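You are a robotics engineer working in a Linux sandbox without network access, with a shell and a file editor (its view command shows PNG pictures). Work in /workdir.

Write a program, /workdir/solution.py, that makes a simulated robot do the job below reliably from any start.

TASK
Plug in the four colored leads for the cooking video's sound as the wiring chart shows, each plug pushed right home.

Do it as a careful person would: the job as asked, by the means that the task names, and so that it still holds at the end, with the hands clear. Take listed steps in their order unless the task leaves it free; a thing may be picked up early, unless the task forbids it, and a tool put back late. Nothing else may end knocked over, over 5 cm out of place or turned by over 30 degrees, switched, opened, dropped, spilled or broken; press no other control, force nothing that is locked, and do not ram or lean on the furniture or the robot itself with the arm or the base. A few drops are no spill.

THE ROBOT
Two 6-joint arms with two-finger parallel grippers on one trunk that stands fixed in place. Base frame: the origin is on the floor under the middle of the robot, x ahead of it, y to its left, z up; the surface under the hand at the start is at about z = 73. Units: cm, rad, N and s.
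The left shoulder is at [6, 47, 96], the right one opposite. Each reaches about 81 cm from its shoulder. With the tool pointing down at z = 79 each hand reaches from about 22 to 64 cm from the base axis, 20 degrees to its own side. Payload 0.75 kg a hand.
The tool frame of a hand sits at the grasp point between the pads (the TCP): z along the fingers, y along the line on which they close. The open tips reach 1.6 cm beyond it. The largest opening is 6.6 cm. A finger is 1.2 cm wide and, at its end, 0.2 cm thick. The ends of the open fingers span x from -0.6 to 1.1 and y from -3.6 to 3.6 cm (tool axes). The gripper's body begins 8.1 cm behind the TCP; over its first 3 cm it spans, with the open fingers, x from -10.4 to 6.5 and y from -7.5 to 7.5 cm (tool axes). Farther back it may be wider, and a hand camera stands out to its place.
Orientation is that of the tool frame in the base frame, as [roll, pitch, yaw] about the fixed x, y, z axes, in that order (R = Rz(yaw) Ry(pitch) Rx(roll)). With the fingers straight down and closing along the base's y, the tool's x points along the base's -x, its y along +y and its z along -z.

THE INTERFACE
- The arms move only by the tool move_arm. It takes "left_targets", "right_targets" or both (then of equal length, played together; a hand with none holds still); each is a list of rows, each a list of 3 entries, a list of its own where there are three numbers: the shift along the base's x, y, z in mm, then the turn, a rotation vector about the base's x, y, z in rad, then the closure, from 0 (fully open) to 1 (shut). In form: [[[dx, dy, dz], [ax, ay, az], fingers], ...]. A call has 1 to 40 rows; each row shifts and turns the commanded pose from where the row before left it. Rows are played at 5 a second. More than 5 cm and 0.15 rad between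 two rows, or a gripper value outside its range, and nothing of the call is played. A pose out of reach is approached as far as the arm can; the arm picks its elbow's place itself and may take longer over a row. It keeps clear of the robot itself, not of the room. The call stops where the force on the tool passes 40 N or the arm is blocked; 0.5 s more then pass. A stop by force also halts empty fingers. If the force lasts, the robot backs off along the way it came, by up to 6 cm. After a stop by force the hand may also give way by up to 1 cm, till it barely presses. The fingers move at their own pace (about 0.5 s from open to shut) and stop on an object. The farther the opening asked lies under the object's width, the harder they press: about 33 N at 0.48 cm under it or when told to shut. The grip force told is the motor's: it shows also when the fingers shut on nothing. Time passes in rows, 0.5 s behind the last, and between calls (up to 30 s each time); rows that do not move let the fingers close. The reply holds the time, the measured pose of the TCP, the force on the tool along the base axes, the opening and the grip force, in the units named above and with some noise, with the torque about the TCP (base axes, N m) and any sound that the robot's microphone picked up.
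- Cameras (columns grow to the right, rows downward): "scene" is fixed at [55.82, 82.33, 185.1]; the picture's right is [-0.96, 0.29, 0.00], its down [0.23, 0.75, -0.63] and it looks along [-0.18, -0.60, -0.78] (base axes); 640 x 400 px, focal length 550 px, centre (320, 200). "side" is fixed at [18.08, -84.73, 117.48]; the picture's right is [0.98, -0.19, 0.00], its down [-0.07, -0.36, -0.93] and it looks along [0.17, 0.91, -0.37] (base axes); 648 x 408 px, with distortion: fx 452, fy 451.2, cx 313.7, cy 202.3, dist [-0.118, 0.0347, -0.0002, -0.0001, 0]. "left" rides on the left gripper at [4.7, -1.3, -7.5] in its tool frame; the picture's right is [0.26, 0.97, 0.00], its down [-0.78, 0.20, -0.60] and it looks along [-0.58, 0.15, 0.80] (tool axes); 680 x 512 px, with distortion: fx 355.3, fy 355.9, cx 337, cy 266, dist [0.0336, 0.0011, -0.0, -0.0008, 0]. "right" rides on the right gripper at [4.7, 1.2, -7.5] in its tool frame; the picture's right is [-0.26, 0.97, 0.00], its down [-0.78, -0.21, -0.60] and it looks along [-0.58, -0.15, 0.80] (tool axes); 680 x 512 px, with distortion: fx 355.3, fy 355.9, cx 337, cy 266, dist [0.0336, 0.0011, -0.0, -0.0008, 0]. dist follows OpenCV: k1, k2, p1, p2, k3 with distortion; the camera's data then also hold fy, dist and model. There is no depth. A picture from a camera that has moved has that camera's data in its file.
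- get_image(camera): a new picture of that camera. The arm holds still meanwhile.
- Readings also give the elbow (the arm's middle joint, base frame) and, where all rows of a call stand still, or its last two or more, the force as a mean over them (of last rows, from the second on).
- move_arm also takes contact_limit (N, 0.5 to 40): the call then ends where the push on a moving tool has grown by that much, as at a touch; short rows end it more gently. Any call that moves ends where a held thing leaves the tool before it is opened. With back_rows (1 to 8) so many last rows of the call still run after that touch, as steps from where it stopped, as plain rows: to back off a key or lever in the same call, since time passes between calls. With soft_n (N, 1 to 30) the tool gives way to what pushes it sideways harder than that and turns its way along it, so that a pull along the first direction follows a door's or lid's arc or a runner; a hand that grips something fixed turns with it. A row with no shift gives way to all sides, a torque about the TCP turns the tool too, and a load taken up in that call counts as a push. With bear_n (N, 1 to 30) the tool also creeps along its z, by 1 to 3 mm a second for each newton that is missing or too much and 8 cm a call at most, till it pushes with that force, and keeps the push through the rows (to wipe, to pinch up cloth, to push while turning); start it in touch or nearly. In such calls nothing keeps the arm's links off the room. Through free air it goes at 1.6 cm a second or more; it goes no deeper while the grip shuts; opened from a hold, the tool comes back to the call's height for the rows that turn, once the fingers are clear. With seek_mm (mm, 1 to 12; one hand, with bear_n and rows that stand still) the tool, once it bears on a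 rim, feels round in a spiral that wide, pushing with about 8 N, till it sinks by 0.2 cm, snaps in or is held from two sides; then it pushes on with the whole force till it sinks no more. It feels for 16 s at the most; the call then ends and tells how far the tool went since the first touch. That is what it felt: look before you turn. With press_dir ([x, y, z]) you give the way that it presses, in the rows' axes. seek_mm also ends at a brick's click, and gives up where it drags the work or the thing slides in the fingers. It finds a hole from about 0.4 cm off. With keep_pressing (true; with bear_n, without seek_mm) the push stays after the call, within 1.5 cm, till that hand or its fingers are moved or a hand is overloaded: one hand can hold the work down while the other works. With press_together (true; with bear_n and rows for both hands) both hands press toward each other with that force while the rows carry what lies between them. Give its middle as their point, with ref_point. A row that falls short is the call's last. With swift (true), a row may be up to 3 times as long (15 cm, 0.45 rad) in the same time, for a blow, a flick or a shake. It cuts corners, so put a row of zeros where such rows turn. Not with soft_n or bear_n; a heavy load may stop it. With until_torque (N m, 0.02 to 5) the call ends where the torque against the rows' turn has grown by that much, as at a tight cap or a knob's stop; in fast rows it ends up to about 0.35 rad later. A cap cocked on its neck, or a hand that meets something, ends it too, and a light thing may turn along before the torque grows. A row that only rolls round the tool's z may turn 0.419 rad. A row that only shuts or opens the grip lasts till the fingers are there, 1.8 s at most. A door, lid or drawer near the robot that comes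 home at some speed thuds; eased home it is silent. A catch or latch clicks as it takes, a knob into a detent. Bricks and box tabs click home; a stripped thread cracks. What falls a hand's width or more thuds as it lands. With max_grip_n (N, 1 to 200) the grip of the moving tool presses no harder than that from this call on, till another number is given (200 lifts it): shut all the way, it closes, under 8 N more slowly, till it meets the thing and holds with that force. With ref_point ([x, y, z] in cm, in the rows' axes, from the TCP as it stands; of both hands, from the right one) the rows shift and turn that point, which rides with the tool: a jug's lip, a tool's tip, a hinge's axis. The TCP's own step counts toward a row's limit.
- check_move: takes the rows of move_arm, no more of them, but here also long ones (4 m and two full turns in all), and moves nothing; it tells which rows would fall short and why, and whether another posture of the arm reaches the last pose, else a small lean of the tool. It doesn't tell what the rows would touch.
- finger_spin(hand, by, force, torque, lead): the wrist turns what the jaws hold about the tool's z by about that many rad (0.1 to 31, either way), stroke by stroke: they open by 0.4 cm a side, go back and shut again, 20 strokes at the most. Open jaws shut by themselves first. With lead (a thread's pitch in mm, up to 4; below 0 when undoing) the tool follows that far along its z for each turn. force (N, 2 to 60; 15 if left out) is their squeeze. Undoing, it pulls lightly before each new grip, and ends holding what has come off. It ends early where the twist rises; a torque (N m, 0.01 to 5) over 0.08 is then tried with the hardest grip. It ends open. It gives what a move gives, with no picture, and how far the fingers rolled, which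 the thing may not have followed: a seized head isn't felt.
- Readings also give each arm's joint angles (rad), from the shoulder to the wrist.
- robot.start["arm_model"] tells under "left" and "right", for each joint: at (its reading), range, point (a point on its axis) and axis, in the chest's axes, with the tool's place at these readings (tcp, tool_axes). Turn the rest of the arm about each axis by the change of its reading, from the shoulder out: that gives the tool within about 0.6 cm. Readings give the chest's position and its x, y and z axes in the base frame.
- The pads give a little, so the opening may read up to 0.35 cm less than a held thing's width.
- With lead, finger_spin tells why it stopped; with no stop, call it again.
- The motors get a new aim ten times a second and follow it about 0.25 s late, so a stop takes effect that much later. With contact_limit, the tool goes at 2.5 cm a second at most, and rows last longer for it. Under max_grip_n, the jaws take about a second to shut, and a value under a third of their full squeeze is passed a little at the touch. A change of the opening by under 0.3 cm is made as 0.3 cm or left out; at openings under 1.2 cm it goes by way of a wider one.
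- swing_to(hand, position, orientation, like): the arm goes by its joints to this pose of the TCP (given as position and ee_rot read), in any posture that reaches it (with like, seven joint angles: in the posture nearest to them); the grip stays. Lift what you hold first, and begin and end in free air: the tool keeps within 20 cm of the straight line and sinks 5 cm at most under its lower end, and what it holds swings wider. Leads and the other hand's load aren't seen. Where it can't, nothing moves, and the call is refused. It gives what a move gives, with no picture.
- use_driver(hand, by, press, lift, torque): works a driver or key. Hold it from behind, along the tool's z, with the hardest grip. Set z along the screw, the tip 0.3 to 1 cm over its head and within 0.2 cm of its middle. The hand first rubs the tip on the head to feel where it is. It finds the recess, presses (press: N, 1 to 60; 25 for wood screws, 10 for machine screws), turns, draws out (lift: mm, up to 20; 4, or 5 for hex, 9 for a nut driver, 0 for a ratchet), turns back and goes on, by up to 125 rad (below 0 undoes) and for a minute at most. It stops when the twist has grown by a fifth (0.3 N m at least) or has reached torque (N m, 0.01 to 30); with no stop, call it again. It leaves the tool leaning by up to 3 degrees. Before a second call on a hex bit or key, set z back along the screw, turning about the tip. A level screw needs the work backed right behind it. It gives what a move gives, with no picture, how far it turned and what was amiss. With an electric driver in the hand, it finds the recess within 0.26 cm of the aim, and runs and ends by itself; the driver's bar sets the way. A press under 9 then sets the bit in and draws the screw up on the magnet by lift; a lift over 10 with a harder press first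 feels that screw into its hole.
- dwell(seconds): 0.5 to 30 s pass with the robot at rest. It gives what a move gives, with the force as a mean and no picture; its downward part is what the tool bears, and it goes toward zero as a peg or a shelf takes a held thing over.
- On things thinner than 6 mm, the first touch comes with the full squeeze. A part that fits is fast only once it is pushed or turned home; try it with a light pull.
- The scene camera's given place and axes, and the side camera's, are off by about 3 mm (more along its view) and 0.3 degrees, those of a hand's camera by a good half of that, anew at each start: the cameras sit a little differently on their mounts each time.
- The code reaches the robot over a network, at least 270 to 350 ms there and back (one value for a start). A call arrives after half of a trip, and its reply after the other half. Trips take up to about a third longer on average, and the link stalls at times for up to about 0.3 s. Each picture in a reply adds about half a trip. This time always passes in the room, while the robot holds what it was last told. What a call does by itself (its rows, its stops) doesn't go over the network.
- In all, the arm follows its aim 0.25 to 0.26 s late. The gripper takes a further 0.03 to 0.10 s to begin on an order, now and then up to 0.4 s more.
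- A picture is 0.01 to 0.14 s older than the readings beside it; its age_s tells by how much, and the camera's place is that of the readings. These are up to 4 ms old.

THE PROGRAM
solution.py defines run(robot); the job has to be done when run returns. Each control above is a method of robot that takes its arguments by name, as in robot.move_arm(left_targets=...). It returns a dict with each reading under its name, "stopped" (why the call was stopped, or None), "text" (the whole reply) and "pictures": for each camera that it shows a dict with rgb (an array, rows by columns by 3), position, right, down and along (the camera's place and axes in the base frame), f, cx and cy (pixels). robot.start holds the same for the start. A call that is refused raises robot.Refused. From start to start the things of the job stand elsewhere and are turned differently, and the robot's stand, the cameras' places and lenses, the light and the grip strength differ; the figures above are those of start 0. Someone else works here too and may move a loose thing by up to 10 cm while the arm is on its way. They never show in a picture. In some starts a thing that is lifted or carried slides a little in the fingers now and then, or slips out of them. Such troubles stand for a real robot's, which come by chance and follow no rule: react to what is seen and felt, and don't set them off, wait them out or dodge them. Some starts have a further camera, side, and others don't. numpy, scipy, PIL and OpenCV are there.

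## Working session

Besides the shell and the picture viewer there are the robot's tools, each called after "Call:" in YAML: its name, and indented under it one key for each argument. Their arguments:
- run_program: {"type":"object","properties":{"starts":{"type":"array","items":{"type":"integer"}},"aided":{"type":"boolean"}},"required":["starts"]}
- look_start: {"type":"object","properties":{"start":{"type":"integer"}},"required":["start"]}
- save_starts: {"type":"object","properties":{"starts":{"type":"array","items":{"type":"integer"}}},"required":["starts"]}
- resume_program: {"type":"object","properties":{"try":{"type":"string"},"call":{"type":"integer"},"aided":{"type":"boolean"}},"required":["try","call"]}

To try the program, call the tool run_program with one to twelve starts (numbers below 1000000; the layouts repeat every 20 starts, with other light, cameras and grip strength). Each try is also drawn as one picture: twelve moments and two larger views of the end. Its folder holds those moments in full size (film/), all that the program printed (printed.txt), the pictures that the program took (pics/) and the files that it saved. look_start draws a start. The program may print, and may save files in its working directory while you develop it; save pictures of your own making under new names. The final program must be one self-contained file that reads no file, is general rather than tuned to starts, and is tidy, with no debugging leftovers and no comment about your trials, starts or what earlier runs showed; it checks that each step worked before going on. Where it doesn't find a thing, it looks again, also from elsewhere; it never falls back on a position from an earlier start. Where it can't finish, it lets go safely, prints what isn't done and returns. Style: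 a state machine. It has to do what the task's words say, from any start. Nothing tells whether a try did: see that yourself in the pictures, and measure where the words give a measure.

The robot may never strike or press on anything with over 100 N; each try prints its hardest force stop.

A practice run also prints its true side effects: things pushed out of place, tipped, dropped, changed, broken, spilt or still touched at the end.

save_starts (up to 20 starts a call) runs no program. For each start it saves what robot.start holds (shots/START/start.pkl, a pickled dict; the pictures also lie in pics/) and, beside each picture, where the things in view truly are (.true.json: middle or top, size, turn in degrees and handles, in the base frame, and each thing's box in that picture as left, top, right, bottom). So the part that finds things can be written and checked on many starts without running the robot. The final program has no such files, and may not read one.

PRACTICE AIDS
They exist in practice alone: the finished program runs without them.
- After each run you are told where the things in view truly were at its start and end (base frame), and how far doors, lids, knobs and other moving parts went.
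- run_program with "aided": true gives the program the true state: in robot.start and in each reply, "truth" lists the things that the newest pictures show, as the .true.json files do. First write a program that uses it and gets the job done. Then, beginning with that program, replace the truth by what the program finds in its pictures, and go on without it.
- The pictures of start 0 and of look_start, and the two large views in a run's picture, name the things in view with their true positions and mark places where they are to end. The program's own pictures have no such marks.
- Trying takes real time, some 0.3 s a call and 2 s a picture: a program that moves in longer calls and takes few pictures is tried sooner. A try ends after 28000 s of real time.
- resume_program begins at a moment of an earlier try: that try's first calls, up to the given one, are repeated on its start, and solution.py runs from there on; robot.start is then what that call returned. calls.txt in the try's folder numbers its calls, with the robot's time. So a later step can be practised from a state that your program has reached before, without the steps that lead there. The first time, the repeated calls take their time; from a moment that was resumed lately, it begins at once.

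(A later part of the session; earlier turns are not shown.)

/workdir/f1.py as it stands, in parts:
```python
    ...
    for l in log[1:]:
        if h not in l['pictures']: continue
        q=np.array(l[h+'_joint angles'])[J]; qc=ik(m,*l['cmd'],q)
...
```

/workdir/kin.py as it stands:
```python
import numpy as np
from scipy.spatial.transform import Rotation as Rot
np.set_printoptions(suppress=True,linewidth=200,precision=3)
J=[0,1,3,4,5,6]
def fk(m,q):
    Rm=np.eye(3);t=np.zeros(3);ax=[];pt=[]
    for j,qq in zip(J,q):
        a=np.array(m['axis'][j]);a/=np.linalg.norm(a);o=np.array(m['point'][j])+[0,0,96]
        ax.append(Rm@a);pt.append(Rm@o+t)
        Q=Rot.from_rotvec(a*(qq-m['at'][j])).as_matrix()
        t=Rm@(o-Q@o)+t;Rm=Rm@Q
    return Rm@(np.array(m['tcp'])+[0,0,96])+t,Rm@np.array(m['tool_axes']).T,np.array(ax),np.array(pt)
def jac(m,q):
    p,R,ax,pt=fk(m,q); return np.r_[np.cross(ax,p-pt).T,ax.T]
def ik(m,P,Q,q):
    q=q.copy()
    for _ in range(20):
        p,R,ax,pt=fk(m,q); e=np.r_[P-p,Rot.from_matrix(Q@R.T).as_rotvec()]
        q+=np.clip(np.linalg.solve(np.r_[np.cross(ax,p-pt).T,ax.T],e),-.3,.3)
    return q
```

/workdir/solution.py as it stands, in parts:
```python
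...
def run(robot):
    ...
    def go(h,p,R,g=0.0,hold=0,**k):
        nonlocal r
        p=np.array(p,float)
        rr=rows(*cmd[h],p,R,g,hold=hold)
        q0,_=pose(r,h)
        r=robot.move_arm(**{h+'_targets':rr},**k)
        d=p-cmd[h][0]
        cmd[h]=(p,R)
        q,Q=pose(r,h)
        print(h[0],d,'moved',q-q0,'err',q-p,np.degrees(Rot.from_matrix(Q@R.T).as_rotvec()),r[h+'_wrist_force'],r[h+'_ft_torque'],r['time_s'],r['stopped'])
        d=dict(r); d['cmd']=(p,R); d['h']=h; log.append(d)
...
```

```bash
cd /workdir; cat runs/004_start0/printed.txt
```

```text
r [ -3.2  -24.14   1.85] moved [ -3.08 -23.73   2.52] err [0.12 0.41 0.67] [ 0.6  -0.14 -0.21] [3.2, 2.5, 3.0] [-0.02, 0.02, -0.09] 2.6 None
l [ 11.62   2.01 -21.6 ] moved [ 11.13   1.9  -21.01] err [-0.47 -0.14  0.58] [-0.62  0.21 -0.85] [1.0, -1.4, 2.1] [0.06, 0.03, 0.01] 5.3 None
l [ 6.  0. -6.] moved [ 5.8   0.67 -6.61] err [-0.67  0.53 -0.03] [ 0.08  0.38 -0.56] [-3.9, 4.2, 2.7] [0.03, 0.05, 0.04] 6.8 None
l [0. 0. 0.] moved [ 0.11 -0.05 -0.08] err [-0.56  0.48 -0.11] [ 0.08  0.21 -0.68] [-3.4, 3.8, 2.2] [0.09, 0.04, 0.02] 8.2 None
l [0. 0. 0.] moved [ 0.01 -0.02  0.  ] err [-0.55  0.46 -0.11] [ 0.08  0.21 -0.68] [-3.8, 3.0, 1.5] [0.1, 0.0, -0.02] 9.7 None
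l [0. 0. 0.] moved [ 0.02 -0.02  0.01] err [-0.53  0.44 -0.1 ] [ 0.08  0.21 -0.68] [-2.6, 3.9, 2.8] [0.02, 0.02, -0.01] 11.2 None
l [0.  0.2 0. ] moved [-0.01 -0.06  0.01] err [-0.54  0.18 -0.09] [-0.08  0.21 -0.71] [-1.2, 0.2, 0.6] [0.04, 0.05, 0.09] 12.3 None
l [0.  0.2 0. ] moved [0.09 0.02 0.  ] err [-0.45  0.   -0.09] [-0.18 -0.02 -0.77] [1.2, -2.4, 0.7] [0.02, 0.02, -0.02] 13.3 None
l [0.  0.2 0. ] moved [-0.08  0.28 -0.23] err [-0.53  0.08 -0.32] [ 0.08  0.21 -0.73] [2.1, -4.1, -0.2] [0.07, 0.02, 0.03] 14.4 None
l [0.  0.2 0. ] moved [ 0.08  0.23 -0.09] err [-0.45  0.11 -0.41] [ 0.08  0.21 -0.85] [2.1, -3.7, -0.1] [0.08, 0.06, -0.01] 15.5 None
l [0.  0.2 0. ] moved [-0.08  0.28 -0.19] err [-0.53  0.19 -0.6 ] [ 0.28  0.49 -0.73] [3.8, -5.2, -2.7] [0.02, 0.0, 0.01] 16.5 None
l [0.  0.2 0. ] moved [-0.03  0.22 -0.14] err [-0.56  0.21 -0.74] [ 0.43  0.6  -0.88] [4.2, -4.9, -2.4] [0.14, 0.04, -0.02] 17.6 None
l [ 0.  -0.2  0. ] moved [0.   0.01 0.01] err [-0.56  0.42 -0.73] [ 0.43  0.6  -0.76] [3.2, -4.1, -2.0] [0.01, 0.0, -0.04] 18.6 None
l [ 0.  -0.2  0. ] moved [-0.02  0.05  0.  ] err [-0.58  0.67 -0.73] [ 0.53  0.6  -0.59] [-0.3, 0.5, -1.6] [0.01, 0.02, -0.09] 19.6 None
l [ 0.  -0.2  0. ] moved [ 0.1  -0.05  0.14] err [-0.48  0.82 -0.59] [ 0.43  0.61 -0.25] [-1.8, 2.1, -0.9] [-0.04, -0.01, -0.06] 20.7 None
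l [ 0.  -0.2  0. ] moved [ 0.02 -0.13  0.11] err [-0.46  0.89 -0.48] [ 0.33  0.49 -0.13] [-2.6, 2.8, -0.7] [-0.05, -0.03, -0.07] 21.8 None
l [ 0.  -0.2  0. ] moved [ 0.1  -0.31  0.22] err [-0.36  0.78 -0.26] [-0.02  0.32 -0.1 ] [-2.9, 3.3, 0.5] [-0.06, 0.0, -0.04] 22.9 None
l [ 0.  -0.2  0. ] moved [ 0.03 -0.33  0.2 ] err [-0.33  0.65 -0.06] [-0.18  0.09 -0.13] [-3.6, 4.7, 1.8] [-0.06, -0.03, -0.04] 24.0 None
l [ 0.  -0.2  0. ] moved [ 0.08 -0.11 -0.01] err [-0.25  0.74 -0.07] [-0.23  0.09  0.07] [-4.3, 5.7, 1.5] [-0.1, -0.01, 0.0] 25.0 None
l [ 0.  -0.2  0. ] moved [ 0.03 -0.22  0.08] err [-0.22  0.72  0.01] [-0.23  0.09 -0.04] [-3.3, 4.9, 1.6] [-0.09, -0.03, 0.01] 26.1 None
l [ 0.  -0.2  0. ] moved [-0.07 -0.13 -0.03] err [-0.29  0.79 -0.02] [-0.18  0.09 -0.13] [-3.5, 5.4, 1.4] [-0.08, -0.01, -0.01] 27.1 None
l [ 0.  -0.2  0. ] moved [ 0.03 -0.23  0.01] err [-0.26  0.76 -0.01] [-0.18  0.09 -0.01] [-4.4, 4.3, 1.8] [-0.08, 0.01, 0.01] 28.1 None
l [0.  0.2 0. ] moved [ 0.03 -0.06  0.04] err [-0.23  0.5   0.03] [-0.28  0.09 -0.18] [-1.5, 0.3, 1.6] [0.02, 0.02, 0.12] 29.2 None
l [0.  0.2 0. ] moved [ 0.   -0.03 -0.03] err [-0.23  0.27  0.  ] [-0.33 -0.02 -0.28] [1.9, -2.3, 0.3] [0.05, 0.07, 0.07] 30.2 None
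l [0.  0.2 0. ] moved [-0.05  0.02 -0.07] err [-0.28  0.09 -0.07] [-0.28 -0.02 -0.48] [1.8, -2.3, 0.5] [0.06, 0.06, 0.1] 31.3 None
l [0.  0.2 0. ] moved [-0.13  0.16 -0.17] err [-0.41  0.05 -0.24] [-0.08  0.21 -0.65] [2.4, -3.2, -0.9] [0.05, 0.06, 0.06] 32.3 None
l [0.  0.  0.2] moved [-0.07  0.07 -0.1 ] err [-0.48  0.12 -0.54] [ 0.08  0.32 -0.68] [1.9, -3.7, -3.3] [-0.05, -0.01, -0.05] 33.4 None
l [0.  0.  0.2] moved [-0.04  0.1  -0.01] err [-0.52  0.22 -0.75] [ 0.18  0.43 -0.39] [3.4, -3.8, -3.0] [-0.09, -0.03, 0.0] 34.5 None
l [0.  0.  0.2] moved [-0.05  0.04  0.09] err [-0.57  0.26 -0.86] [ 0.38  0.61 -0.39] [2.7, -4.0, -4.2] [-0.07, -0.04, 0.05] 35.6 None
l [0.  0.  0.2] moved [0.   0.   0.25] err [-0.57  0.26 -0.81] [ 0.18  0.49 -0.5 ] [4.0, -5.1, -4.4] [-0.07, 0.0, 0.04] 36.6 None
l [0.  0.  0.2] moved [-0.01  0.03  0.14] err [-0.58  0.29 -0.87] [ 0.28  0.61 -0.45] [3.2, -4.0, -3.7] [-0.08, 0.0, 0.01] 37.6 None
l [0.  0.  0.2] moved [-0.02  0.02  0.19] err [-0.6   0.31 -0.88] [ 0.38  0.61 -0.39] [3.4, -4.2, -3.9] [-0.09, -0.01, 0.0] 38.7 None
l [ 0.   0.  -0.2] moved [ 0.05 -0.04  0.11] err [-0.55  0.27 -0.57] [ 0.28  0.49 -0.51] [3.0, -4.5, -2.6] [0.0, 0.05, 0.07] 39.9 None
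l [ 0.   0.  -0.2] moved [ 0.05 -0.05  0.03] err [-0.5   0.22 -0.34] [ 0.18  0.32 -0.79] [0.8, -0.9, 0.9] [0.1, 0.05, 0.02] 41.0 None
l [ 0.   0.  -0.2] moved [ 0.05 -0.06  0.03] err [-0.45  0.16 -0.11] [-0.03  0.21 -0.8 ] [-0.9, -0.2, 1.6] [0.09, 0.05, 0.05] 42.0 None
l [ 0.   0.  -0.2] moved [ 0.04 -0.03  0.02] err [-0.41  0.13  0.11] [-0.18  0.04 -0.82] [-2.3, 1.3, 0.6] [0.1, 0.07, 0.03] 43.0 None
l [ 0.   0.  -0.2] moved [ 0.05 -0.03 -0.05] err [-0.36  0.1   0.26] [-0.33 -0.08 -0.68] [-0.3, 0.3, 2.1] [0.07, 0.05, 0.01] 44.1 None
l [ 0.   0.  -0.2] moved [ 0.01  0.02 -0.25] err [-0.35  0.12  0.21] [-0.28 -0.14 -0.65] [-1.0, 0.0, 2.8] [0.06, 0.07, -0.02] 45.3 None
l [ 0.   0.  -0.2] moved [ 0.   -0.01 -0.19] err [-0.35  0.11  0.22] [-0.28 -0.14 -0.65] [-0.8, 0.8, 3.2] [0.08, 0.0, 0.0] 46.3 None
l [ 0.   0.  -0.2] moved [ 0.04 -0.05 -0.06] err [-0.31  0.06  0.36] [-0.43 -0.19 -0.57] [0.1, -0.2, 2.8] [0.1, 0.02, -0.02] 47.3 None
l [ 0.   0.  -0.2] moved [-0.01  0.01 -0.16] err [-0.32  0.07  0.4 ] [-0.43 -0.19 -0.62] [1.0, -1.2, 2.8] [0.07, 0.05, -0.03] 48.4 None
l [ 0.   0.  -0.2] moved [ 0.02  0.   -0.15] err [-0.3   0.07  0.45] [-0.43 -0.19 -0.62] [0.1, -0.1, 2.2] [0.05, 0.04, 0.02] 49.5 None
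l [0.  0.  0.2] moved [ 0.    0.01 -0.05] err [-0.3   0.08  0.2 ] [-0.43 -0.19 -0.62] [0.0, -0.7, 0.9] [0.0, -0.05, -0.06] 50.5 None
l [0.  0.  0.2] moved [-0.07  0.05 -0.04] err [-0.37  0.13 -0.04] [-0.43 -0.08 -0.45] [0.2, -1.0, -0.4] [-0.07, 0.01, -0.01] 51.6 None
l [0.  0.  0.2] moved [-0.07  0.1  -0.07] err [-0.44  0.23 -0.31] [-0.18  0.21 -0.37] [-0.4, -0.1, -1.5] [-0.07, -0.04, 0.02] 52.7 None
l [0.  0.  0.2] moved [-0.08  0.09 -0.04] err [-0.52  0.32 -0.55] [ 0.08  0.38 -0.45] [0.4, 0.5, -0.9] [-0.05, 0.0, 0.02] 53.8 None
l [0.2 0.  0. ] moved [0.   0.   0.01] err [-0.72  0.32 -0.54] [ 0.18  0.49 -0.5 ] [-1.8, 0.9, -0.3] [-0.08, -0.03, -0.01] 54.8 None
l [0.2 0.  0. ] moved [0.18 0.05 0.08] err [-0.74  0.37 -0.46] [ 0.18  0.49 -0.5 ] [-3.8, 2.7, -1.8] [-0.08, -0.02, 0.0] 55.9 None
l [0.2 0.  0. ] moved [ 0.17 -0.06  0.13] err [-0.77  0.31 -0.33] [ 0.08  0.38 -0.45] [-3.5, 2.9, -0.2] [-0.07, -0.01, 0.02] 56.9 None
l [0.2 0.  0. ] moved [0.25 0.01 0.13] err [-0.72  0.32 -0.2 ] [-0.03  0.32 -0.51] [-4.7, 3.6, 0.1] [-0.07, -0.03, 0.03] 58.0 None
l [0.2 0.  0. ] moved [ 0.42 -0.09  0.2 ] err [-0.5   0.23  0.  ] [-0.28  0.09 -0.48] [-3.8, 4.4, 1.3] [-0.07, -0.02, 0.03] 59.0 None
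l [0.2 0.  0. ] moved [ 0.09 -0.01 -0.01] err [-0.61  0.22 -0.01] [-0.28  0.21 -0.48] [-4.6, 4.8, 1.3] [-0.05, -0.01, -0.01] 60.1 None
l [-0.2  0.   0. ] moved [0.03 0.   0.  ] err [-0.38  0.22 -0.01] [-0.28  0.09 -0.54] [0.6, 0.6, 2.3] [0.02, 0.04, 0.0] 61.1 None
l [-0.2  0.   0. ] moved [ 0.03  0.   -0.01] err [-0.15  0.22 -0.02] [-0.28 -0.02 -0.48] [2.0, -2.0, 1.1] [0.06, 0.01, -0.02] 62.2 None
l [-0.2  0.   0. ] moved [-0.16  0.22 -0.16] err [-0.11  0.44 -0.18] [-0.02  0.09 -0.22] [2.9, -2.5, 0.9] [0.07, 0.04, 0.03] 63.2 None
l [-0.2  0.   0. ] moved [-0.21  0.02 -0.16] err [-0.12  0.46 -0.34] [ 0.08  0.21 -0.22] [3.4, -3.5, -0.2] [0.09, 0.03, -0.01] 64.3 None
l [-0.2  0.   0. ] moved [-0.22  0.09 -0.17] err [-0.14  0.55 -0.51] [ 0.18  0.32 -0.22] [4.2, -3.9, -1.5] [0.1, 0.02, -0.01] 65.3 None
l [-0.2  0.   0. ] moved [-0.26 -0.02 -0.14] err [-0.2   0.53 -0.65] [ 0.28  0.38 -0.22] [4.1, -4.1, -2.1] [0.1, 0.04, 0.01] 66.5 None
l [-0.2  0.   0. ] moved [-0.19 -0.02 -0.08] err [-0.19  0.51 -0.73] [ 0.33  0.49 -0.3 ] [4.8, -4.5, -3.1] [0.0, 0.04, -0.01] 67.6 None
l [-0.2  0.   0. ] moved [-0.1   0.06 -0.05] err [-0.09  0.57 -0.78] [ 0.43  0.61 -0.25] [5.8, -3.9, -2.2] [0.05, 0.01, -0.07] 68.6 None
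l [-0.2  0.   0. ] moved [-0.37  0.05 -0.04] err [-0.26  0.62 -0.82] [ 0.53  0.6  -0.19] [4.9, -4.1, -3.9] [0.07, 0.02, 0.02] 69.6 None
l [-0.2  0.   0. ] moved [-0.25  0.04 -0.04] err [-0.31  0.66 -0.86] [ 0.63  0.6  -0.25] [5.1, -3.8, -2.6] [0.03, 0.04, 0.02] 70.7 None
l [0.2 0.  0. ] moved [-0.02  0.    0.01] err [-0.53  0.66 -0.85] [ 0.53  0.6  -0.31] [3.8, -3.2, -3.9] [0.06, -0.01, -0.01] 71.7 None
l [0.2 0.  0. ] moved [-0.03 -0.03  0.01] err [-0.76  0.63 -0.84] [ 0.53  0.83 -0.31] [-1.6, 1.6, -2.3] [-0.03, -0.08, 0.01] 72.8 None
l [0.2 0.  0. ] moved [ 0.17 -0.08  0.12] err [-0.79  0.55 -0.72] [ 0.43  0.72 -0.48] [-2.5, 0.8, -1.4] [-0.03, -0.03, 0.04] 73.8 None
l [0.2 0.  0. ] moved [ 0.28 -0.09  0.21] err [-0.71  0.46 -0.51] [ 0.28  0.49 -0.56] [-2.9, 2.3, 0.0] [-0.05, -0.03, 0.04] 74.9 None
l [0. 1. 0.] moved [ 0.26  0.84 -0.35] err [-0.45  0.3  -0.86] [ 0.43  0.66 -0.42] [4.0, -4.7, -3.6] [0.06, 0.03, 0.05] 75.9 None
l [ 0. -2.  0.] moved [ 0.09 -1.61  0.77] err [-0.36  0.69 -0.09] [-0.23  0.09 -0.17] [-4.6, 5.9, 0.6] [-0.04, -0.05, 0.05] 76.9 None
l [0. 1. 0.] moved [-0.03  0.47 -0.4 ] err [-0.39  0.16 -0.49] [-0.02  0.32 -0.5 ] [2.3, -3.3, -1.8] [-0.02, 0.03, 0.09] 78.0 None
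l [0.  0.5 0. ] moved [-0.07  0.62 -0.29] err [-0.46  0.28 -0.78] [ 0.33  0.61 -0.42] [4.1, -5.4, -3.5] [0.0, 0.03, 0.08] 79.0 None
l [ 0. -1.  0.] moved [ 0.12 -0.56  0.45] err [-0.34  0.72 -0.33] [ 0.08  0.32 -0.16] [-3.9, 3.6, 0.6] [-0.04, -0.05, -0.03] 80.0 None
l [0.  0.5 0. ] moved [ 0.01 -0.12  0.03] err [-0.33  0.1  -0.3 ] [-0.18  0.21 -0.42] [1.5, -3.3, 0.4] [0.07, 0.03, 0.09] 81.2 None
l [0. 0. 1.] moved [-0.15  0.16  0.39] err [-0.48  0.26 -0.91] [ 0.18  0.49 -0.39] [4.0, -4.5, -4.0] [-0.03, -0.06, 0.0] 82.2 None
l [ 0.  0. -2.] moved [ 0.23 -0.26 -0.69] err [-0.25  0.    0.4 ] [-0.53 -0.19 -0.74] [-0.5, -2.1, 2.4] [0.06, 0.06, 0.02] 83.3 None
l [0. 0. 1.] moved [-0.21  0.27 -0.21] err [-0.46  0.27 -0.81] [ 0.08  0.44 -0.33] [3.2, -5.2, -3.5] [-0.08, -0.05, 0.0] 84.3 None
l [0.  0.  0.5] moved [-0.08  0.08  0.33] err [-0.54  0.35 -0.98] [ 0.33  0.61 -0.31] [2.2, -3.4, -4.4] [-0.09, -0.06, 0.0] 85.3 None
l [ 0.  0. -1.] moved [ 0.2  -0.2   0.06] err [-0.34  0.15  0.08] [-0.38 -0.14 -0.48] [1.9, -2.0, 1.7] [0.07, 0.02, -0.01] 86.4 None
l [0.  0.  0.5] moved [-0.1   0.11 -0.06] err [-0.44  0.26 -0.48] [-0.18  0.21 -0.19] [0.9, -1.1, -1.3] [-0.07, -0.03, 0.01] 87.5 None
```

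```bash
cd /workdir; cat > f2.py <<'E'
from kin import *
import pickle,sys
log=pickle.load(open('runs/004_start0/log.pkl','rb'))
h='left'; m=log[0]['arm_model'][h]; prev=None
for l in log[1:]:
    if l['h']!=h: continue
    q=np.array(l[h+'_joint angles'])[J]
    q=ik(m,np.array(l[h+'_position']),Rot.from_euler('xyz',l[h+'_ee_rot']).as_matrix(),q) if 0 else q
    qc=ik(m,*l['cmd'],q)
    Jm=jac(m,q)
    tau=Jm[:3].T@(np.array(l[h+'_wrist_force'])/100)+Jm[3:].T@np.array(l[h+'_ft_torque'])
    if prev is not None: print('dqc',np.round((qc-pc)*1000).astype(int),'dq',np.round((q-prev)*1000).astype(int),'lag',np.round((qc-q)*1000).astype(int),'tau',np.round(tau,2))
    prev=q;pc=qc
E
python3 f2.py | awk '{printf "%s\n",$0}' | column -t | cut -c1-190 | sed 's/  */ /g'
```

```text
bash: column: command not found
Exception ignored on flushing sys.stdout:
BrokenPipeError: [Errno 32] Broken pipe
```

```bash
cd /workdir; python3 f2.py | sed 's/  */ /g'
```

```text
dqc [-116 218 -136 -60 -120 -19] dq [-123 221 -108 -78 -132 2] lag [ 0 20 -40 5 17 -5] tau [-0.34 -0.34 1.5 0.22 0.93 0.02]
dqc [0 0 0 0 0 0] dq [ 0 4 -4 -7 0 2] lag [ 0 16 -36 12 17 -7] tau [-0.34 -0.16 1.43 0.15 0.88 -0.03]
dqc [0 0 0 0 0 0] dq [ 0 0 -2 0 0 0] lag [ 0 16 -34 12 17 -7] tau [ 0.13 0.1 1.47 0.18 0.72 -0.07]
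dqc [0 0 0 0 0 0] dq [0 0 0 0 0 0] lag [ 0 16 -34 12 17 -7] tau [-0.61 -0.6 1.03 0.04 0.8 -0.02]
dqc [-3 -4 7 -3 -4 1] dq [ 0 0 0 0 -4 0] lag [ -3 12 -27 9 17 -5] tau [ 0.23 -0.08 0.25 0.15 0.14 0.06]
dqc [-3 -4 7 -3 -4 1] dq [-1 0 0 -5 -3 3] lag [ -5 9 -19 10 16 -7] tau [ 0.53 -0.73 -1.16 -0.14 -0.5 -0.03]
dqc [-3 -4 7 -3 -4 1] dq [-4 0 11 -4 -6 2] lag [ -4 5 -23 11 17 -7] tau [ 0.83 -0.57 -1.6 -0.14 -0.77 -0.01]
dqc [-3 -4 7 -3 -4 1] dq [-3 0 3 -3 -3 2] lag [ -4 2 -19 11 16 -8] tau [ 0.72 -0.54 -1.48 -0.16 -0.7 -0.05]
dqc [-3 -4 7 -3 -4 1] dq [-4 0 9 -2 -3 0] lag [ -3 -2 -21 9 15 -7] tau [ 0.73 0.26 -1.73 -0.16 -1.05 -0. ]
dqc [-3 -4 7 -3 -4 1] dq [-3 0 5 -4 -4 0] lag [ -3 -6 -19 10 15 -5] tau [ 0.53 0.21 -1.72 -0.27 -0.9 -0.09]
dqc [ 3 4 -7 3 4 -1] dq [0 0 2 0 0 1] lag [ 0 -2 -28 13 19 -8] tau [ 0.56 0.1 -1.47 -0.18 -0.86 -0.04]
dqc [ 3 4 -7 3 4 -1] dq [0 0 0 0 2 0] lag [ 3 2 -35 17 21 -9] tau [-0. 0.89 0.68 0.05 0.08 -0.08]
dqc [ 3 4 -7 3 4 -1] dq [ 0 -2 -7 6 7 0] lag [ 6 7 -35 14 18 -10] tau [-0.16 0.86 1.28 0.16 0.39 -0.03]
dqc [ 3 4 -7 3 4 -1] dq [ 1 0 -3 3 3 0] lag [ 8 11 -39 14 20 -12] tau [-0.16 0.91 1.61 0.21 0.53 -0.04]
dqc [ 3 4 -7 3 4 -1] dq [ 4 0 -11 4 4 -1] lag [ 7 14 -36 14 20 -12] tau [-0.27 0.42 1.5 0.21 0.63 -0. ]
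dqc [ 3 4 -7 3 4 -1] dq [ 3 2 -7 3 5 0] lag [ 7 16 -36 14 19 -14] tau [-0.57 0.01 1.7 0.17 0.91 -0. ]
dqc [ 3 4 -7 3 4 -1] dq [ 2 3 -7 4 2 0] lag [ 8 17 -36 13 21 -15] tau [-0.75 0.33 2.22 0.3 1.11 0.05]
dqc [ 3 4 -7 3 4 -1] dq [ 2 2 -8 5 5 -6] lag [ 9 18 -35 11 20 -11] tau [-0.78 0.06 1.7 0.2 0.94 0.05]
dqc [ 3 4 -7 3 4 -1] dq [ 3 2 -4 0 2 0] lag [ 9 20 -39 15 22 -12] tau [-0.88 0.26 1.96 0.21 1.05 0.03]
dqc [ 3 4 -7 3 4 -1] dq [ 4 5 -10 7 7 -3] lag [ 8 19 -36 11 19 -11] tau [-0.18 0.03 1.76 0.32 0.86 0.05]
dqc [-3 -4 7 -3 -4 1] dq [ 0 0 0 -2 -2 0] lag [ 5 15 -29 10 17 -9] tau [ 0.26 -0.57 0.03 0.14 0.15 0.09]
dqc [-3 -4 7 -3 -4 1] dq [ 0 0 1 -3 -4 0] lag [ 2 11 -22 9 17 -8] tau [ 0.17 -0.54 -1.13 -0.11 -0.41 0.04]
dqc [-3 -4 7 -3 -4 1] dq [ 0 0 2 -2 -3 0] lag [ -1 8 -17 8 16 -6] tau [ 0.17 -0.63 -1.16 -0.1 -0.39 0.06]
dqc [-3 -4 7 -3 -4 1] dq [ 0 0 9 -2 -4 0] lag [ -4 4 -19 7 16 -5] tau [ 0.35 -0.13 -1.2 -0.09 -0.59 0.03]
dqc [ 0 -4 0 5 4 -6] dq [0 0 2 0 0 0] lag [ -4 -1 -21 12 19 -11] tau [ 0.81 0.92 -0.67 0.02 -0.8 -0.02]
dqc [ 0 -4 0 5 4 -6] dq [0 0 1 4 4 0] lag [ -4 -5 -22 12 19 -16] tau [ 0.31 0.55 -1.2 -0.09 -0.87 0.04]
dqc [ 0 -4 0 5 4 -6] dq [ 0 -4 0 6 3 -9] lag [ -4 -5 -23 11 19 -13] tau [ 0.56 1.21 -0.74 0.06 -0.84 0.08]
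dqc [ 0 -4 0 5 4 -6] dq [-2 -5 0 4 4 -5] lag [ -2 -5 -23 12 19 -14] tau [ 0.56 1.07 -1.29 -0.02 -1.08 0.07]
dqc [ 0 -4 0 5 4 -6] dq [ 0 -3 0 5 3 -5] lag [ -2 -6 -24 11 20 -14] tau [ 0.44 0.94 -0.97 -0.01 -0.88 0.05]
dqc [ 0 -4 -1 5 4 -6] dq [ 0 -5 0 4 4 -6] lag [ -2 -6 -24 12 19 -14] tau [ 0.46 0.99 -1.03 -0.02 -0.94 0.04]
dqc [ 0 4 1 -5 -4 6] dq [ 0 -2 2 0 -2 -1] lag [ -2 1 -26 7 18 -7] tau [ 0.63 0.47 -1.27 -0.01 -0.88 0.06]
dqc [ 0 4 0 -5 -4 6] dq [ 0 0 0 -6 -3 0] lag [ -2 5 -25 9 17 -2] tau [ 0.06 -0.52 -0.6 -0.12 -0.11 -0.03]
dqc [ 0 4 0 -5 -4 6] dq [ 0 0 0 -3 -2 5] lag [ -2 10 -25 7 15 -1] tau [ 0.32 -0.62 -0.19 0.02 0.07 -0. ]
dqc [ 0 4 0 -5 -4 6] dq [ 0 0 0 -4 -4 3] lag [ -2 14 -24 6 16 2] tau [ 0.24 0.21 0.89 0.18 0.41 -0.02]
dqc [ 0 4 0 -5 -4 6] dq [ 0 2 0 -6 -3 11] lag [ -2 16 -24 8 15 -4] tau [-0.02 -0.89 -0.35 -0.09 0.11 -0.03]
dqc [ 0 4 0 -5 -4 6] dq [ 0 5 0 -6 -4 5] lag [ -2 16 -24 9 16 -3] tau [ 0.35 -1.19 -0.46 -0.06 0.03 -0.05]
dqc [ 0 4 0 -5 -3 6] dq [ 0 3 0 -3 -3 5] lag [ -2 17 -23 7 15 -2] tau [-0.04 -1.34 -0.42 -0.14 0.2 -0.04]
dqc [ 0 5 0 -5 -3 6] dq [ 0 4 0 -7 -4 11] lag [ -2 18 -23 9 16 -7] tau [ 0.06 -1.33 -0.78 -0.21 0. -0.07]
dqc [ 0 5 0 -5 -3 6] dq [ 0 3 0 -5 -3 3] lag [ -2 19 -23 9 15 -4] tau [ 0.15 -1.55 -1.3 -0.26 -0.24 -0.06]
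dqc [ 0 5 0 -5 -3 6] dq [ 0 4 0 -4 -2 6] lag [ -2 20 -23 9 14 -4] tau [-0.02 -1.05 -0.61 -0.11 0.01 -0.01]
dqc [ 0 -5 0 5 3 -6] dq [ 0 0 2 -2 -2 1] lag [ -2 15 -25 15 19 -11] tau [ 0.32 -0.57 -0.49 -0.11 -0.18 -0.05]
dqc [ 0 -5 0 5 3 -6] dq [0 0 0 6 2 0] lag [ -2 11 -25 14 21 -17] tau [ 0.32 0. -0.28 0.04 -0.26 0.03]
dqc [ 0 -5 0 5 3 -6] dq [ 0 0 0 8 5 -10] lag [ -2 6 -25 11 19 -13] tau [ 0.15 0.69 0.41 0.14 -0.05 0.05]
dqc [ 0 -4 0 5 3 -6] dq [-2 0 0 6 6 -7] lag [ 0 2 -26 10 17 -12] tau [-0.34 0.42 0.26 0.04 0.07 0.04]
dqc [-4 3 -6 3 0 -7] dq [ 0 0 0 0 0 -4] lag [ -3 5 -32 13 17 -15] tau [0.26 0.37 0.71 0.19 0.14 0.03]
dqc [-3 3 -6 3 1 -7] dq [ -3 0 -4 7 0 -10] lag [ -4 8 -34 10 18 -12] tau [0.22 1.56 2.16 0.45 0.56 0.04]
dqc [-3 3 -6 3 1 -7] dq [-2 0 -7 1 1 -5] lag [ -5 11 -33 12 17 -14] tau [0.03 0.77 1.71 0.34 0.6 0.05]
dqc [-3 3 -6 4 1 -7] dq [-5 0 -5 5 0 -9] lag [ -4 14 -35 11 18 -12] tau [0.13 0.82 2.11 0.42 0.76 0.06]
dqc [-3 3 -6 4 1 -7] dq [ -5 1 -12 7 0 -11] lag [ -2 17 -29 7 18 -8] tau [-0.48 0.21 1.76 0.26 0.89 0.06]
dqc [-3 3 -6 4 1 -7] dq [-2 4 -4 2 0 -3] lag [ -4 16 -31 9 19 -12] tau [-0.33 0.37 2.09 0.3 0.99 0.02]
dqc [ 3 -3 6 -4 -1 7] dq [ 0 0 0 -2 0 0] lag [ 0 13 -25 7 18 -5] tau [-0.43 -1.1 -0.6 -0.18 0.09 -0.01]
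dqc [ 3 -3 6 -4 -1 7] dq [ 0 0 0 -3 0 3] lag [ 3 9 -19 7 18 -1] tau [ 0.14 -0.95 -1.33 -0.25 -0.42 -0.05]
dqc [ 3 -3 6 -4 -1 7] dq [ 0 0 9 -5 0 11] lag [ 7 6 -21 8 17 -5] tau [-0.01 -0.98 -1.62 -0.28 -0.49 -0.01]
dqc [ 3 -3 6 -3 -1 7] dq [ 3 0 5 -4 0 5] lag [ 7 3 -20 9 17 -3] tau [ 0.24 -0.61 -1.71 -0.29 -0.69 -0.05]
dqc [ 3 -3 6 -3 -1 7] dq [ 2 0 7 -5 -1 9] lag [ 9 0 -21 10 17 -5] tau [ 0.14 -0.11 -1.67 -0.31 -0.76 -0.06]
dqc [ 4 -3 6 -3 0 7] dq [ 5 0 6 -5 -2 9] lag [ 7 -3 -21 12 19 -7] tau [ 0.21 0.17 -1.54 -0.24 -0.77 -0.04]
dqc [ 4 -3 6 -3 0 7] dq [4 0 5 0 0 5] lag [ 7 -6 -20 9 18 -5] tau [ 0.14 0.45 -1.64 -0.22 -0.95 -0.01]
dqc [ 4 -3 6 -3 0 7] dq [ 2 0 2 -2 0 2] lag [ 8 -9 -16 7 18 0] tau [-0.35 -0.01 -1.95 -0.46 -0.85 -0.09]
dqc [ 4 -3 6 -3 0 7] dq [ 5 -5 12 -5 0 12] lag [ 7 -7 -22 9 17 -5] tau [-0.08 0.9 -1.31 -0.22 -0.79 -0.02]
dqc [ 4 -3 6 -3 0 7] dq [ 3 -4 8 -7 0 9] lag [ 7 -6 -24 13 17 -7] tau [-0.26 0.26 -1.65 -0.29 -0.77 0. ]
dqc [-4 3 -6 3 0 -7] dq [0 0 0 2 0 1] lag [ 4 -3 -30 14 17 -15] tau [-0.04 1.1 -0.8 -0.16 -0.62 -0.04]
dqc [-4 3 -6 3 0 -7] dq [ 0 -2 -1 5 0 -7] lag [ 0 2 -35 12 18 -15] tau [-0.08 1.42 1.43 0.24 0.33 0.02]
dqc [-4 3 -6 3 0 -7] dq [-1 0 -6 3 0 -8] lag [ -2 5 -35 13 18 -14] tau [0.48 1.01 1.2 0.33 0.2 0.05]
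dqc [-4 3 -6 3 0 -7] dq [-4 0 -7 4 0 -9] lag [ -2 8 -34 12 19 -12] tau [0.05 0.54 1.34 0.28 0.48 0.06]
dqc [-15 -18 35 -17 -20 7] dq [-17 -1 20 -12 -17 0] lag [ 0 -9 -18 7 15 -5] tau [ 0.45 0.77 -1.35 -0.11 -0.89 0.01]
dqc [ 30 36 -72 33 41 -15] dq [ 24 10 -51 24 33 -4] lag [ 6 17 -39 16 23 -15] tau [-0.74 0.85 2.6 0.36 1.24 0.06]
dqc [-15 -18 37 -16 -21 7] dq [ -9 0 16 -10 -14 0] lag [ 0 -1 -19 10 17 -8] tau [ 0.4 0.23 -1.03 0.01 -0.65 0.09]
dqc [ -8 -9 18 -8 -10 4] dq [-7 -3 17 -4 -9 2] lag [ 0 -7 -18 6 15 -6] tau [ 0.63 0.59 -1.63 -0.07 -1.07 0.07]
dqc [ 15 18 -36 16 20 -7] dq [ 7 0 -19 9 16 -2] lag [ 7 11 -35 13 20 -11] tau [-0.05 0.5 1.78 0.27 0.73 -0.01]
dqc [ -7 -9 18 -8 -10 4] dq [ 2 0 0 -2 -6 0] lag [ -2 2 -17 7 16 -8] tau [ 0.66 -0.69 -1.37 -0.08 -0.58 0.04]
dqc [ 0 -22 -2 23 18 -28] dq [ 0 -13 4 17 14 -19] lag [ -2 -7 -23 13 20 -17] tau [ 0.38 0.95 -1.23 -0.12 -0.96 0.01]
dqc [ 0 45 3 -48 -35 58] dq [ 0 20 0 -41 -29 44] lag [ -2 18 -20 7 14 -4] tau [ 0.94 -1.32 -1.08 -0.04 -0.37 -0.01]
dqc [ 0 -23 -1 24 17 -29] dq [ 0 1 1 17 12 -14] lag [ -2 -6 -22 14 19 -19] tau [ 0.9 0.61 -1.45 -0.05 -1.13 0.04]
dqc [ 0 -11 -1 12 9 -14] dq [ 0 -8 0 12 9 -18] lag [ -2 -9 -23 14 18 -15] tau [ 0.56 1.39 -0.43 0.08 -0.76 0.04]
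dqc [ 0 22 1 -24 -17 29] dq [ 0 0 2 -22 -14 25] lag [ -2 13 -23 12 15 -11] tau [ 0.14 -1.23 -1.46 -0.28 -0.39 -0.04]
dqc [ 0 -11 -1 12 9 -15] dq [ 0 0 0 8 5 -4] lag [ -2 2 -24 16 19 -22] tau [ 0.11 0.33 -0.26 0.02 -0.28 0.04]
```

```bash
cd /workdir; mkdir -p src; cat > src/core.py <<'E'
import numpy as np
import cv2

# The bench frame: origin on the bench top under the mixer's MIC 1 socket, x into the
# sockets, y to the left along their row, z up.  Lengths in cm.
SOCKET_Z = 4.7
SOCKETS = {  # name: (y, diameter of the metal ring, colour of the housing)
    "red microphone OUT": (20.9, 1.75, "red"),
    "blue microphone OUT": (9.98, 1.75, "blue"),
    "mixer MIC 1": (0.0, 1.75, "grey"),
    "mixer MIC 2": (-5.0, 1.75, "grey"),
    "mixer PHONES": (-10.0, 1.37, "grey"),
    "mixer LINE": (-15.0, 1.37, "grey"),
    "mixer POWER": (-20.0, 1.37, "grey"),
    "monitor AUDIO": (-29.29, 1.37, "grey"),
    "monitor PHONES": (-34.08, 1.37, "grey"),
    "battery 12 V": (-43.65, 1.37, "orange"),
}
RINGS = np.array([[0.0, y, SOCKET_Z] for y, _, _ in SOCKETS.values()])
JOINTS = [0, 1, 3, 4, 5, 6]
PLAY = np.array([5.0, 11.5, 8.0, 2.2, 2.0, 4.0]) * 1e-3


def rot(vector):
    return cv2.Rodrigues(np.asarray(vector, float))[0]


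def rotvec(R):
    return cv2.Rodrigues(np.ascontiguousarray(R))[0].ravel()


def frame(R=np.eye(3), p=(0, 0, 0)):
    T = np.eye(4)
    T[:3, :3], T[:3, 3] = R, p
    return T


def inverse(T):
    return frame(T[:3, :3].T, -T[:3, :3].T @ T[:3, 3])


def apply(T, points):
    return np.asarray(points, float) @ T[:3, :3].T + T[:3, 3]


def shifted(T, shift):
    return frame(T[:3, :3], T[:3, 3] + shift)


def turn_about(point, vector):
    R = rot(vector)
    return frame(R, point - R @ point)


def difference(A, B):
    """Shift and turn that lead from pose A to pose B."""
    return np.r_[B[:3, 3] - A[:3, 3], rotvec(B[:3, :3] @ A[:3, :3].T)]


def attitude(tilt, yaw=0.0, roll=0.0):
    """Fingers down, leaning forward by tilt; rolled about the heading, which is yaw (degrees)."""
    tilt, yaw, roll = np.radians([tilt, yaw, roll])
    return rot([0, 0, yaw]) @ rot([roll, 0, 0]) @ rot([0, -tilt, 0]) @ np.diag([-1.0, 1.0, -1.0])


def camera_pose(picture):
    axes = np.array([picture["right"], picture["down"], picture["along"]], float).T
    return frame(rot(rotvec(axes)), picture["position"])


class View:
    """A picture of a hand's camera, free of distortion, with its pose in the bench frame."""

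    def __init__(self, picture):
        f = picture["f"]
        self.K = np.array([[f, 0, picture["cx"]], [0, picture.get("fy", f), picture["cy"]], [0, 0, 1.0]])
        self.rgb = cv2.undistort(picture["rgb"], self.K, np.asarray(picture.get("dist", np.zeros(5)), float))
        self.f = f
        self.pose = self.tool = None

    def project(self, points, pose=None):
        local = apply(inverse(self.pose if pose is None else pose), points) @ self.K.T
        return local[..., :2] / np.maximum(local[..., 2:], 0.5)

    def on_level(self, pixels, z):
        rays = np.c_[pixels, np.ones(len(pixels))] @ np.linalg.inv(self.K).T @ self.pose[:3, :3].T
        return self.pose[:3, 3] + rays * ((z - self.pose[2, 3]) / np.minimum(rays[:, 2:], -1e-3))


def find_rings(rgb):
    """Bright rings with a dark hole: rows of column, row, long diameter."""
    zoom = 2
    grey = cv2.resize(cv2.GaussianBlur(rgb.min(2), (0, 0), 0.5), None, fx=zoom, fy=zoom, interpolation=cv2.INTER_CUBIC)
    hits = []
    for level in range(44, 236, 10):
        contours, tree = cv2.findContours((grey > level).astype(np.uint8), cv2.RETR_CCOMP, cv2.CHAIN_APPROX_NONE)
        for contour, (_, _, child, parent) in zip(contours, tree[0] if contours else []):
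            if parent >= 0 or child < 0 or tree[0][child][0] >= 0 or not 40 < len(contour) < 450 or len(contours[child]) < 8:
                continue
            centre, axes, _ = cv2.fitEllipse(contour)
            hole, bore, _ = cv2.fitEllipse(contours[child])
            area = np.pi / 4 * axes[0] * axes[1]
            if (abs(cv2.contourArea(contour) - area) < 0.025 * area and axes[0] > 0.35 * axes[1]
                    and np.hypot(*np.subtract(centre, hole)) < 0.1 * axes[0] + 0.5
                    and 0.05 < bore[0] * bore[1] / (axes[0] * axes[1]) < 0.42):
                hits.append([(centre[0] + 0.5) / zoom - 0.5, (centre[1] + 0.5) / zoom - 0.5, axes[1] / zoom])
    hits, rings = np.reshape(hits, (-1, 3)), []
    while len(hits):
        same = np.hypot(*(hits[:, :2] - hits[0, :2]).T) < 3
        if same.sum() >= 2:
            rings.append(np.median(hits[same], 0))
        hits = hits[~same]
    return np.reshape(rings, (-1, 3))


class Calibration:
    """Kalman filter on the socket rings: where the bench is, and how both arms' readings err."""

    def __init__(self):
        self.x = np.zeros(42)
        self.x[:3] = [-51.0, -9.0, -73.0]
        arm = [0.5] * 3 + [0.005] * 3 + [0.015, 0.012, 0.012, 0.05, 0.04, 0.04] + [0.17] * 3 + [0.004] * 3
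        self.P = np.diag(np.array([5.0, 10.0, 0.2, 0.002, 0.002, 0.06] + arm + arm) ** 2)

    def poses(self, arm, q, x=None):
        """Tool and camera in the bench frame, and the camera's derivative by the state."""
        x = self.x if x is None else x
        own = x[arm.slot]
        bench = frame(rot(x[3:6]), x[:3])
        base = bench @ shifted(turn_about(arm.shoulder, own[3:6]), own[:3])
        tool, axes, points = arm.forward(q + own[6:12], base)
        camera = tool @ arm.mount @ frame(rot(own[15:]), own[12:15])
        c, eye, zero = camera[:3, 3], np.eye(3), np.zeros((3, 3))

        def turning(axes, points):
            return np.r_[np.cross(axes, c - points).T, axes.T]

        G = np.zeros((6, len(x)))
        G[:, :6] = np.c_[np.r_[eye, zero], turning(eye, x[:3])]
        G[:, arm.slot] = np.c_[np.r_[eye, zero], turning(eye, points[1]), turning(axes, points),
                               np.r_[camera[:3, :3], zero], np.r_[zero, camera[:3, :3]]]
        return tool, camera, G

    def base(self, arm):
        own = self.x[arm.slot]
        return frame(rot(self.x[3:6]), self.x[:3]) @ shifted(turn_about(arm.shoulder, own[3:6]), own[:3])

    JITTER = np.diag(np.array([0.04] * 3 + [0.0012] * 3) ** 2)

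    @staticmethod
    def pixel_slopes(view, camera, points):
        centre = view.project(points, camera)
        moved = [frame(rot(d[3:]) @ camera[:3, :3], camera[:3, 3] + d[:3]) for d in np.eye(6) * 1e-4]
        return centre.ravel(), np.array([(view.project(points, m) - centre).ravel() for m in moved]).T / 1e-4

    def solve(self, arm, q, view, points, pixels):
        """The state that these rings lead to: misfit, state, covariance, camera pose."""
        x = self.x
        for _ in range(4):
            _, camera, G = self.poses(arm, q, x)
            expected, C = self.pixel_slopes(view, camera, points)
            H = C @ G
            S = H @ self.P @ H.T + C @ self.JITTER @ C.T + 0.3 ** 2 * np.eye(len(H))
            surprise = pixels.ravel() - expected + H @ (x - self.x)
            weighted = np.linalg.solve(S, surprise)
            x = self.x + self.P @ H.T @ weighted
        d = self.JITTER @ C.T @ weighted
        camera = self.poses(arm, q, x)[1]
        camera = frame(rot(d[3:]) @ camera[:3, :3], camera[:3, 3] + d[:3])
        return surprise @ weighted, x, self.P - self.P @ H.T @ np.linalg.solve(S, H @ self.P), camera


class Arm:
    def __init__(self, robot, name, calibration):
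        self.robot, self.name, self.calibration = robot, name, calibration
        self.side = 1 if name == "left" else -1
        self.slot = slice(6, 24) if name == "left" else slice(24, 42)
        start, model = robot.start, robot.start["arm_model"][name]
        chest = frame(np.array(start["chest axes"]).T, np.round(start["chest position"], 1))
        self.axes = np.array(model["axis"])[JOINTS] @ chest[:3, :3].T
        self.axes /= np.linalg.norm(self.axes, axis=1, keepdims=True)
        self.points = apply(chest, np.array(model["point"])[JOINTS])
        self.home = chest @ frame(rot(rotvec(np.array(model["tool_axes"]).T)), model["tcp"])
        self.at = np.array(model["at"])[JOINTS]
        self.range = np.array(model["range"])[JOINTS]
        self.shoulder = self.points[1]
        self.slack = np.zeros(6)
        self.grip = 0.0
        self.read(start)
        self.mount = inverse(self.reading) @ camera_pose(start["pictures"][name])

    def forward(self, q, base=np.eye(4)):
        T, axes, points = base, [], []
        for axis, point, angle in zip(self.axes, self.points, q - self.at):
            axes.append(T[:3, :3] @ axis)
            points.append(apply(T, point))
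            T = T @ turn_about(point, axis * angle)
        return T @ self.home, np.array(axes), np.array(points)

    def jacobian(self, q, base=np.eye(4)):
        T, axes, points = self.forward(q, base)
        return T, np.r_[np.cross(axes, T[:3, 3] - points).T, axes.T]

    def solve(self, goal, q, base=np.eye(4), rounds=25, damping=0.02):
        """Joint angles near q for this pose, and what is left of the way (cm)."""
        scale = np.array([1, 1, 1, 15, 15, 15.0])
        for _ in range(rounds):
            T, J = self.jacobian(q, base)
            error, J = difference(T, goal) * scale, J * scale[:, None]
            if np.linalg.norm(error) < 0.003:
                break
            step = np.linalg.solve(J.T @ J + damping * np.eye(6), J.T @ error)
            q = np.clip(q + step * min(1, 0.4 / np.abs(step).max()), *self.range.T)
        return q, np.linalg.norm(error)

    def joints_for(self, goal, q):
        """Joint readings at which the tool truly has this pose in the bench frame."""
        offsets = self.calibration.x[self.slot][6:12]
        q, miss = self.solve(goal, q + offsets, self.calibration.base(self))
        return q - offsets, miss

    def read(self, reply):
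        roll, pitch, yaw = reply[self.name + "_ee_rot"]
        self.reading = frame(rot([0, 0, yaw]) @ rot([0, pitch, 0]) @ rot([roll, 0, 0]), reply[self.name + "_position"])
        self.q = self.solve(self.reading, np.array(reply[self.name + "_joint angles"])[JOINTS], rounds=2, damping=20)[0]
        self.gap = reply[self.name + "_finger_gap"]
        self.force = np.array(reply[self.name + "_wrist_force"])
        self.reply = reply

    @property
    def pose(self):
        return self.calibration.poses(self, self.q)[0]

    def play(self, rows, **options):
        reply = self.robot.move_arm(**{self.name + "_targets": rows}, **options)
        self.read(reply)
        return reply

    def move(self, *goals, step=3.0, rest=0, **options):
        """Straight through the given poses; each joint is aimed ahead by its friction play."""
        path, T = [self.q], self.pose
        for goal in goals:
            d = difference(T, goal)
            n = int(max(1, np.ceil(np.linalg.norm(d[:3]) / step), np.ceil(np.linalg.norm(d[3:]) / 0.1)))
            for k in np.arange(1, n + 1) / n:
                path.append(self.joints_for(frame(rot(k * d[3:]) @ T[:3, :3], T[:3, 3] + k * d[:3]), path[-1])[0])
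            T = goal
        slack, rows = self.slack, []
        aim = self.forward(self.q + slack)[0]
        for before, after in zip(path, path[1:]):
            slack = np.where(np.abs(after - before) > 4e-4, PLAY * np.sign(after - before), slack)
            following = self.forward(after + slack)[0]
            d, aim = difference(aim, following), following
            rows.append([list(d[:3] * 10), list(d[3:]), self.grip])
        rows += [[[0, 0, 0], [0, 0, 0], self.grip]] * rest
        for k in range(0, len(rows), 40):
            reply = self.play(rows[k:k + 40], **options)
        went = np.abs(self.q - path[0]) > 0.002
        self.slack = np.where(went, slack, np.clip(path[-1] + slack - self.q, -PLAY, PLAY))
        return reply

    def settle(self, goal, tolerance=0.08, tries=5):
        for _ in range(tries):
            d = difference(self.pose, goal)
            if np.linalg.norm(d[:3]) < tolerance and np.linalg.norm(d[3:]) < 0.015:
                return True
            self.move(goal)
        return False

    def fingers(self, grip):
        self.grip = grip
        return self.play([[[0, 0, 0], [0, 0, 0], grip]])

    def look(self):
        picture = self.robot.get_image(camera=self.name)["pictures"][self.name]
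        view = View(picture)
        view.q = self.solve(camera_pose(picture) @ inverse(self.mount), self.q, rounds=3, damping=20)[0]
        view.tool, view.pose, _ = self.calibration.poses(self, view.q)
        return view
E
cat > src/exp.py <<'E'

import pickle
np.set_printoptions(suppress=True,linewidth=200,precision=2)
PLUG={'red':(1.5,3.0),'blue':(1.5,3.0),'green':(1.3,1.4),'yellow':(1.3,1.0)}
def cal(arm):
    v=arm.look(); C=arm.calibration
    r=find_rings(v.rgb); pr=v.project(RINGS)
    D=np.linalg.norm(r[:,None,:2]-pr[None],axis=2)
    w=v.on_level(r[:,:2],SOCKET_Z) if len(r) else np.zeros((0,3))
    ok=[(i,int(D[i].argmin())) for i in range(len(r)) if D[i].min()<28 and abs(w[i,0])<5]
    if ok:
        m,x,P,cam=C.solve(arm,v.q,v,RINGS[[j for _,j in ok]],r[[i for i,_ in ok],:2])
        print('rings',[(j,round(D[i,j],1)) for i,j in ok],'misfit',round(m,1))
        if m<60: C.x,C.P=x,P
    return v
def run(robot):
    C=Calibration()
    T=robot.start['truth']
    k=[t for t in T if t['name']=='first mixer knob'][0]['centre']
    O=np.array([k[0]-4.33,k[1]+1.2,73.]); C.x[:3]=-O; C.P[0,0]=C.P[1,1]=.01; C.P[5,5]=1e-6
    L,R=Arm(robot,'left',C),Arm(robot,'right',C)
    def show(a,txt,goal=None):
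        print(txt,a.pose[:3,3],'' if goal is None else difference(a.pose,goal)*[1,1,1,57,57,57],'F',a.force,a.reply[a.name+'_ft_torque'],'gap',a.gap,a.reply[a.name+'_grip_force'],a.reply['stopped'],a.q)
    R.move(frame(attitude(10),[-24,-50,28]))
    for y,t,z in ((16,10,20),(4,10,20),(-6,25,13),(6,30,10),(16,25,12)):
        g=frame(attitude(t),[-16,y,z]); L.move(g,rest=1); show(L,'survey',g); cal(L)
    print(C.x)
    def job(a,col,idx,sock,tilt,force):
        t=[t for t in T if t['name']==col+' plug'][idx]; w,pin=PLUG[col]
        yaw=t['yaw']+90; u=np.array([np.cos(np.radians(yaw)),np.sin(np.radians(yaw)),0])
        b=np.array(t['centre'])-O-u*(pin/2-.5); b[2]=w/2
        A=attitude(tilt,yaw); G=np.array([.1,0,1.0])
        p=b-.3*u-A@G; p[2]=1.6*np.cos(np.radians(tilt))+.6*np.sin(np.radians(tilt))
        g=frame(A,p)
        a.grip=.45
        a.move(shifted(g,[0,0,9]),shifted(g,[0,0,4])); a.settle(shifted(g,[0,0,4]),.2); show(a,'hover',shifted(g,[0,0,4])); a.look()
        a.move(shifted(g,[0,0,.3]),step=1.5); show(a,'low',g)
        a.move(shifted(g,[0,0,-.05]),step=1.5); show(a,'down',g); a.look()
        a.fingers(1.0); show(a,'shut',g); a.look()
        body=inverse(a.pose)@frame(rot([0,0,np.radians(yaw)]),b)
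        body[1,3]=0; body[:3,:3]=attitude(tilt).T
        a.move(shifted(a.pose,[0,0,6])); show(a,'lift'); a.look()
        s=np.array([0,SOCKETS[sock][0],SOCKET_Z])
        def at(tip): return frame(p=s+tip-[1.5+pin,0,0])@inverse(body)
        g=at([-2.5,-1.2*a.side,0]); a.move(shifted(g,[0,0,2]),g); a.settle(g,.2); show(a,'front',g); cal(a)
        g=at([-1.5,0,0]); a.move(g); show(a,'near',g); a.settle(g); show(a,'near',g); a.look()
        g=at([-.3,0,0]); a.move(g,step=.6); show(a,'nearer',g); a.look()
        r=a.play([[[0,0,0],[0,0,0],1.0]]*5,bear_n=force,seek_mm=4,press_dir=[1,0,0]); show(a,'seek',at([pin,0,0])); print([l for l in r['text'].split('\n') if not l.startswith(('left_','right_','chest'))]); a.look()
        robot.get_image(camera='side')
        a.fingers(.6); show(a,'open',at([pin,0,0])); a.look()
        a.slack*=0
        a.move(shifted(a.pose,[-3,0,5])); show(a,'back'); a.fingers(0); a.look()
    job(L,'blue',0,'blue microphone OUT',35,20)
    job(L,'red',1,'mixer MIC 1',20,20)
    L.move(frame(attitude(10),[-24,26,28]))
    for y,t,z in ((-42,10,20),(-30,10,20),(-18,25,13),(-28,30,10),(-40,20,12)):
        g=frame(attitude(t),[-16,y,z]); R.move(g,rest=1); show(R,'survey',g); cal(R)
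    job(R,'green',1,'monitor AUDIO',20,15)
    job(R,'yellow',0,'mixer POWER',30,15)
    R.move(frame(attitude(10),[-24,-50,28]))
E
cat src/core.py src/exp.py > solution.py
```

```text
(no output)
```

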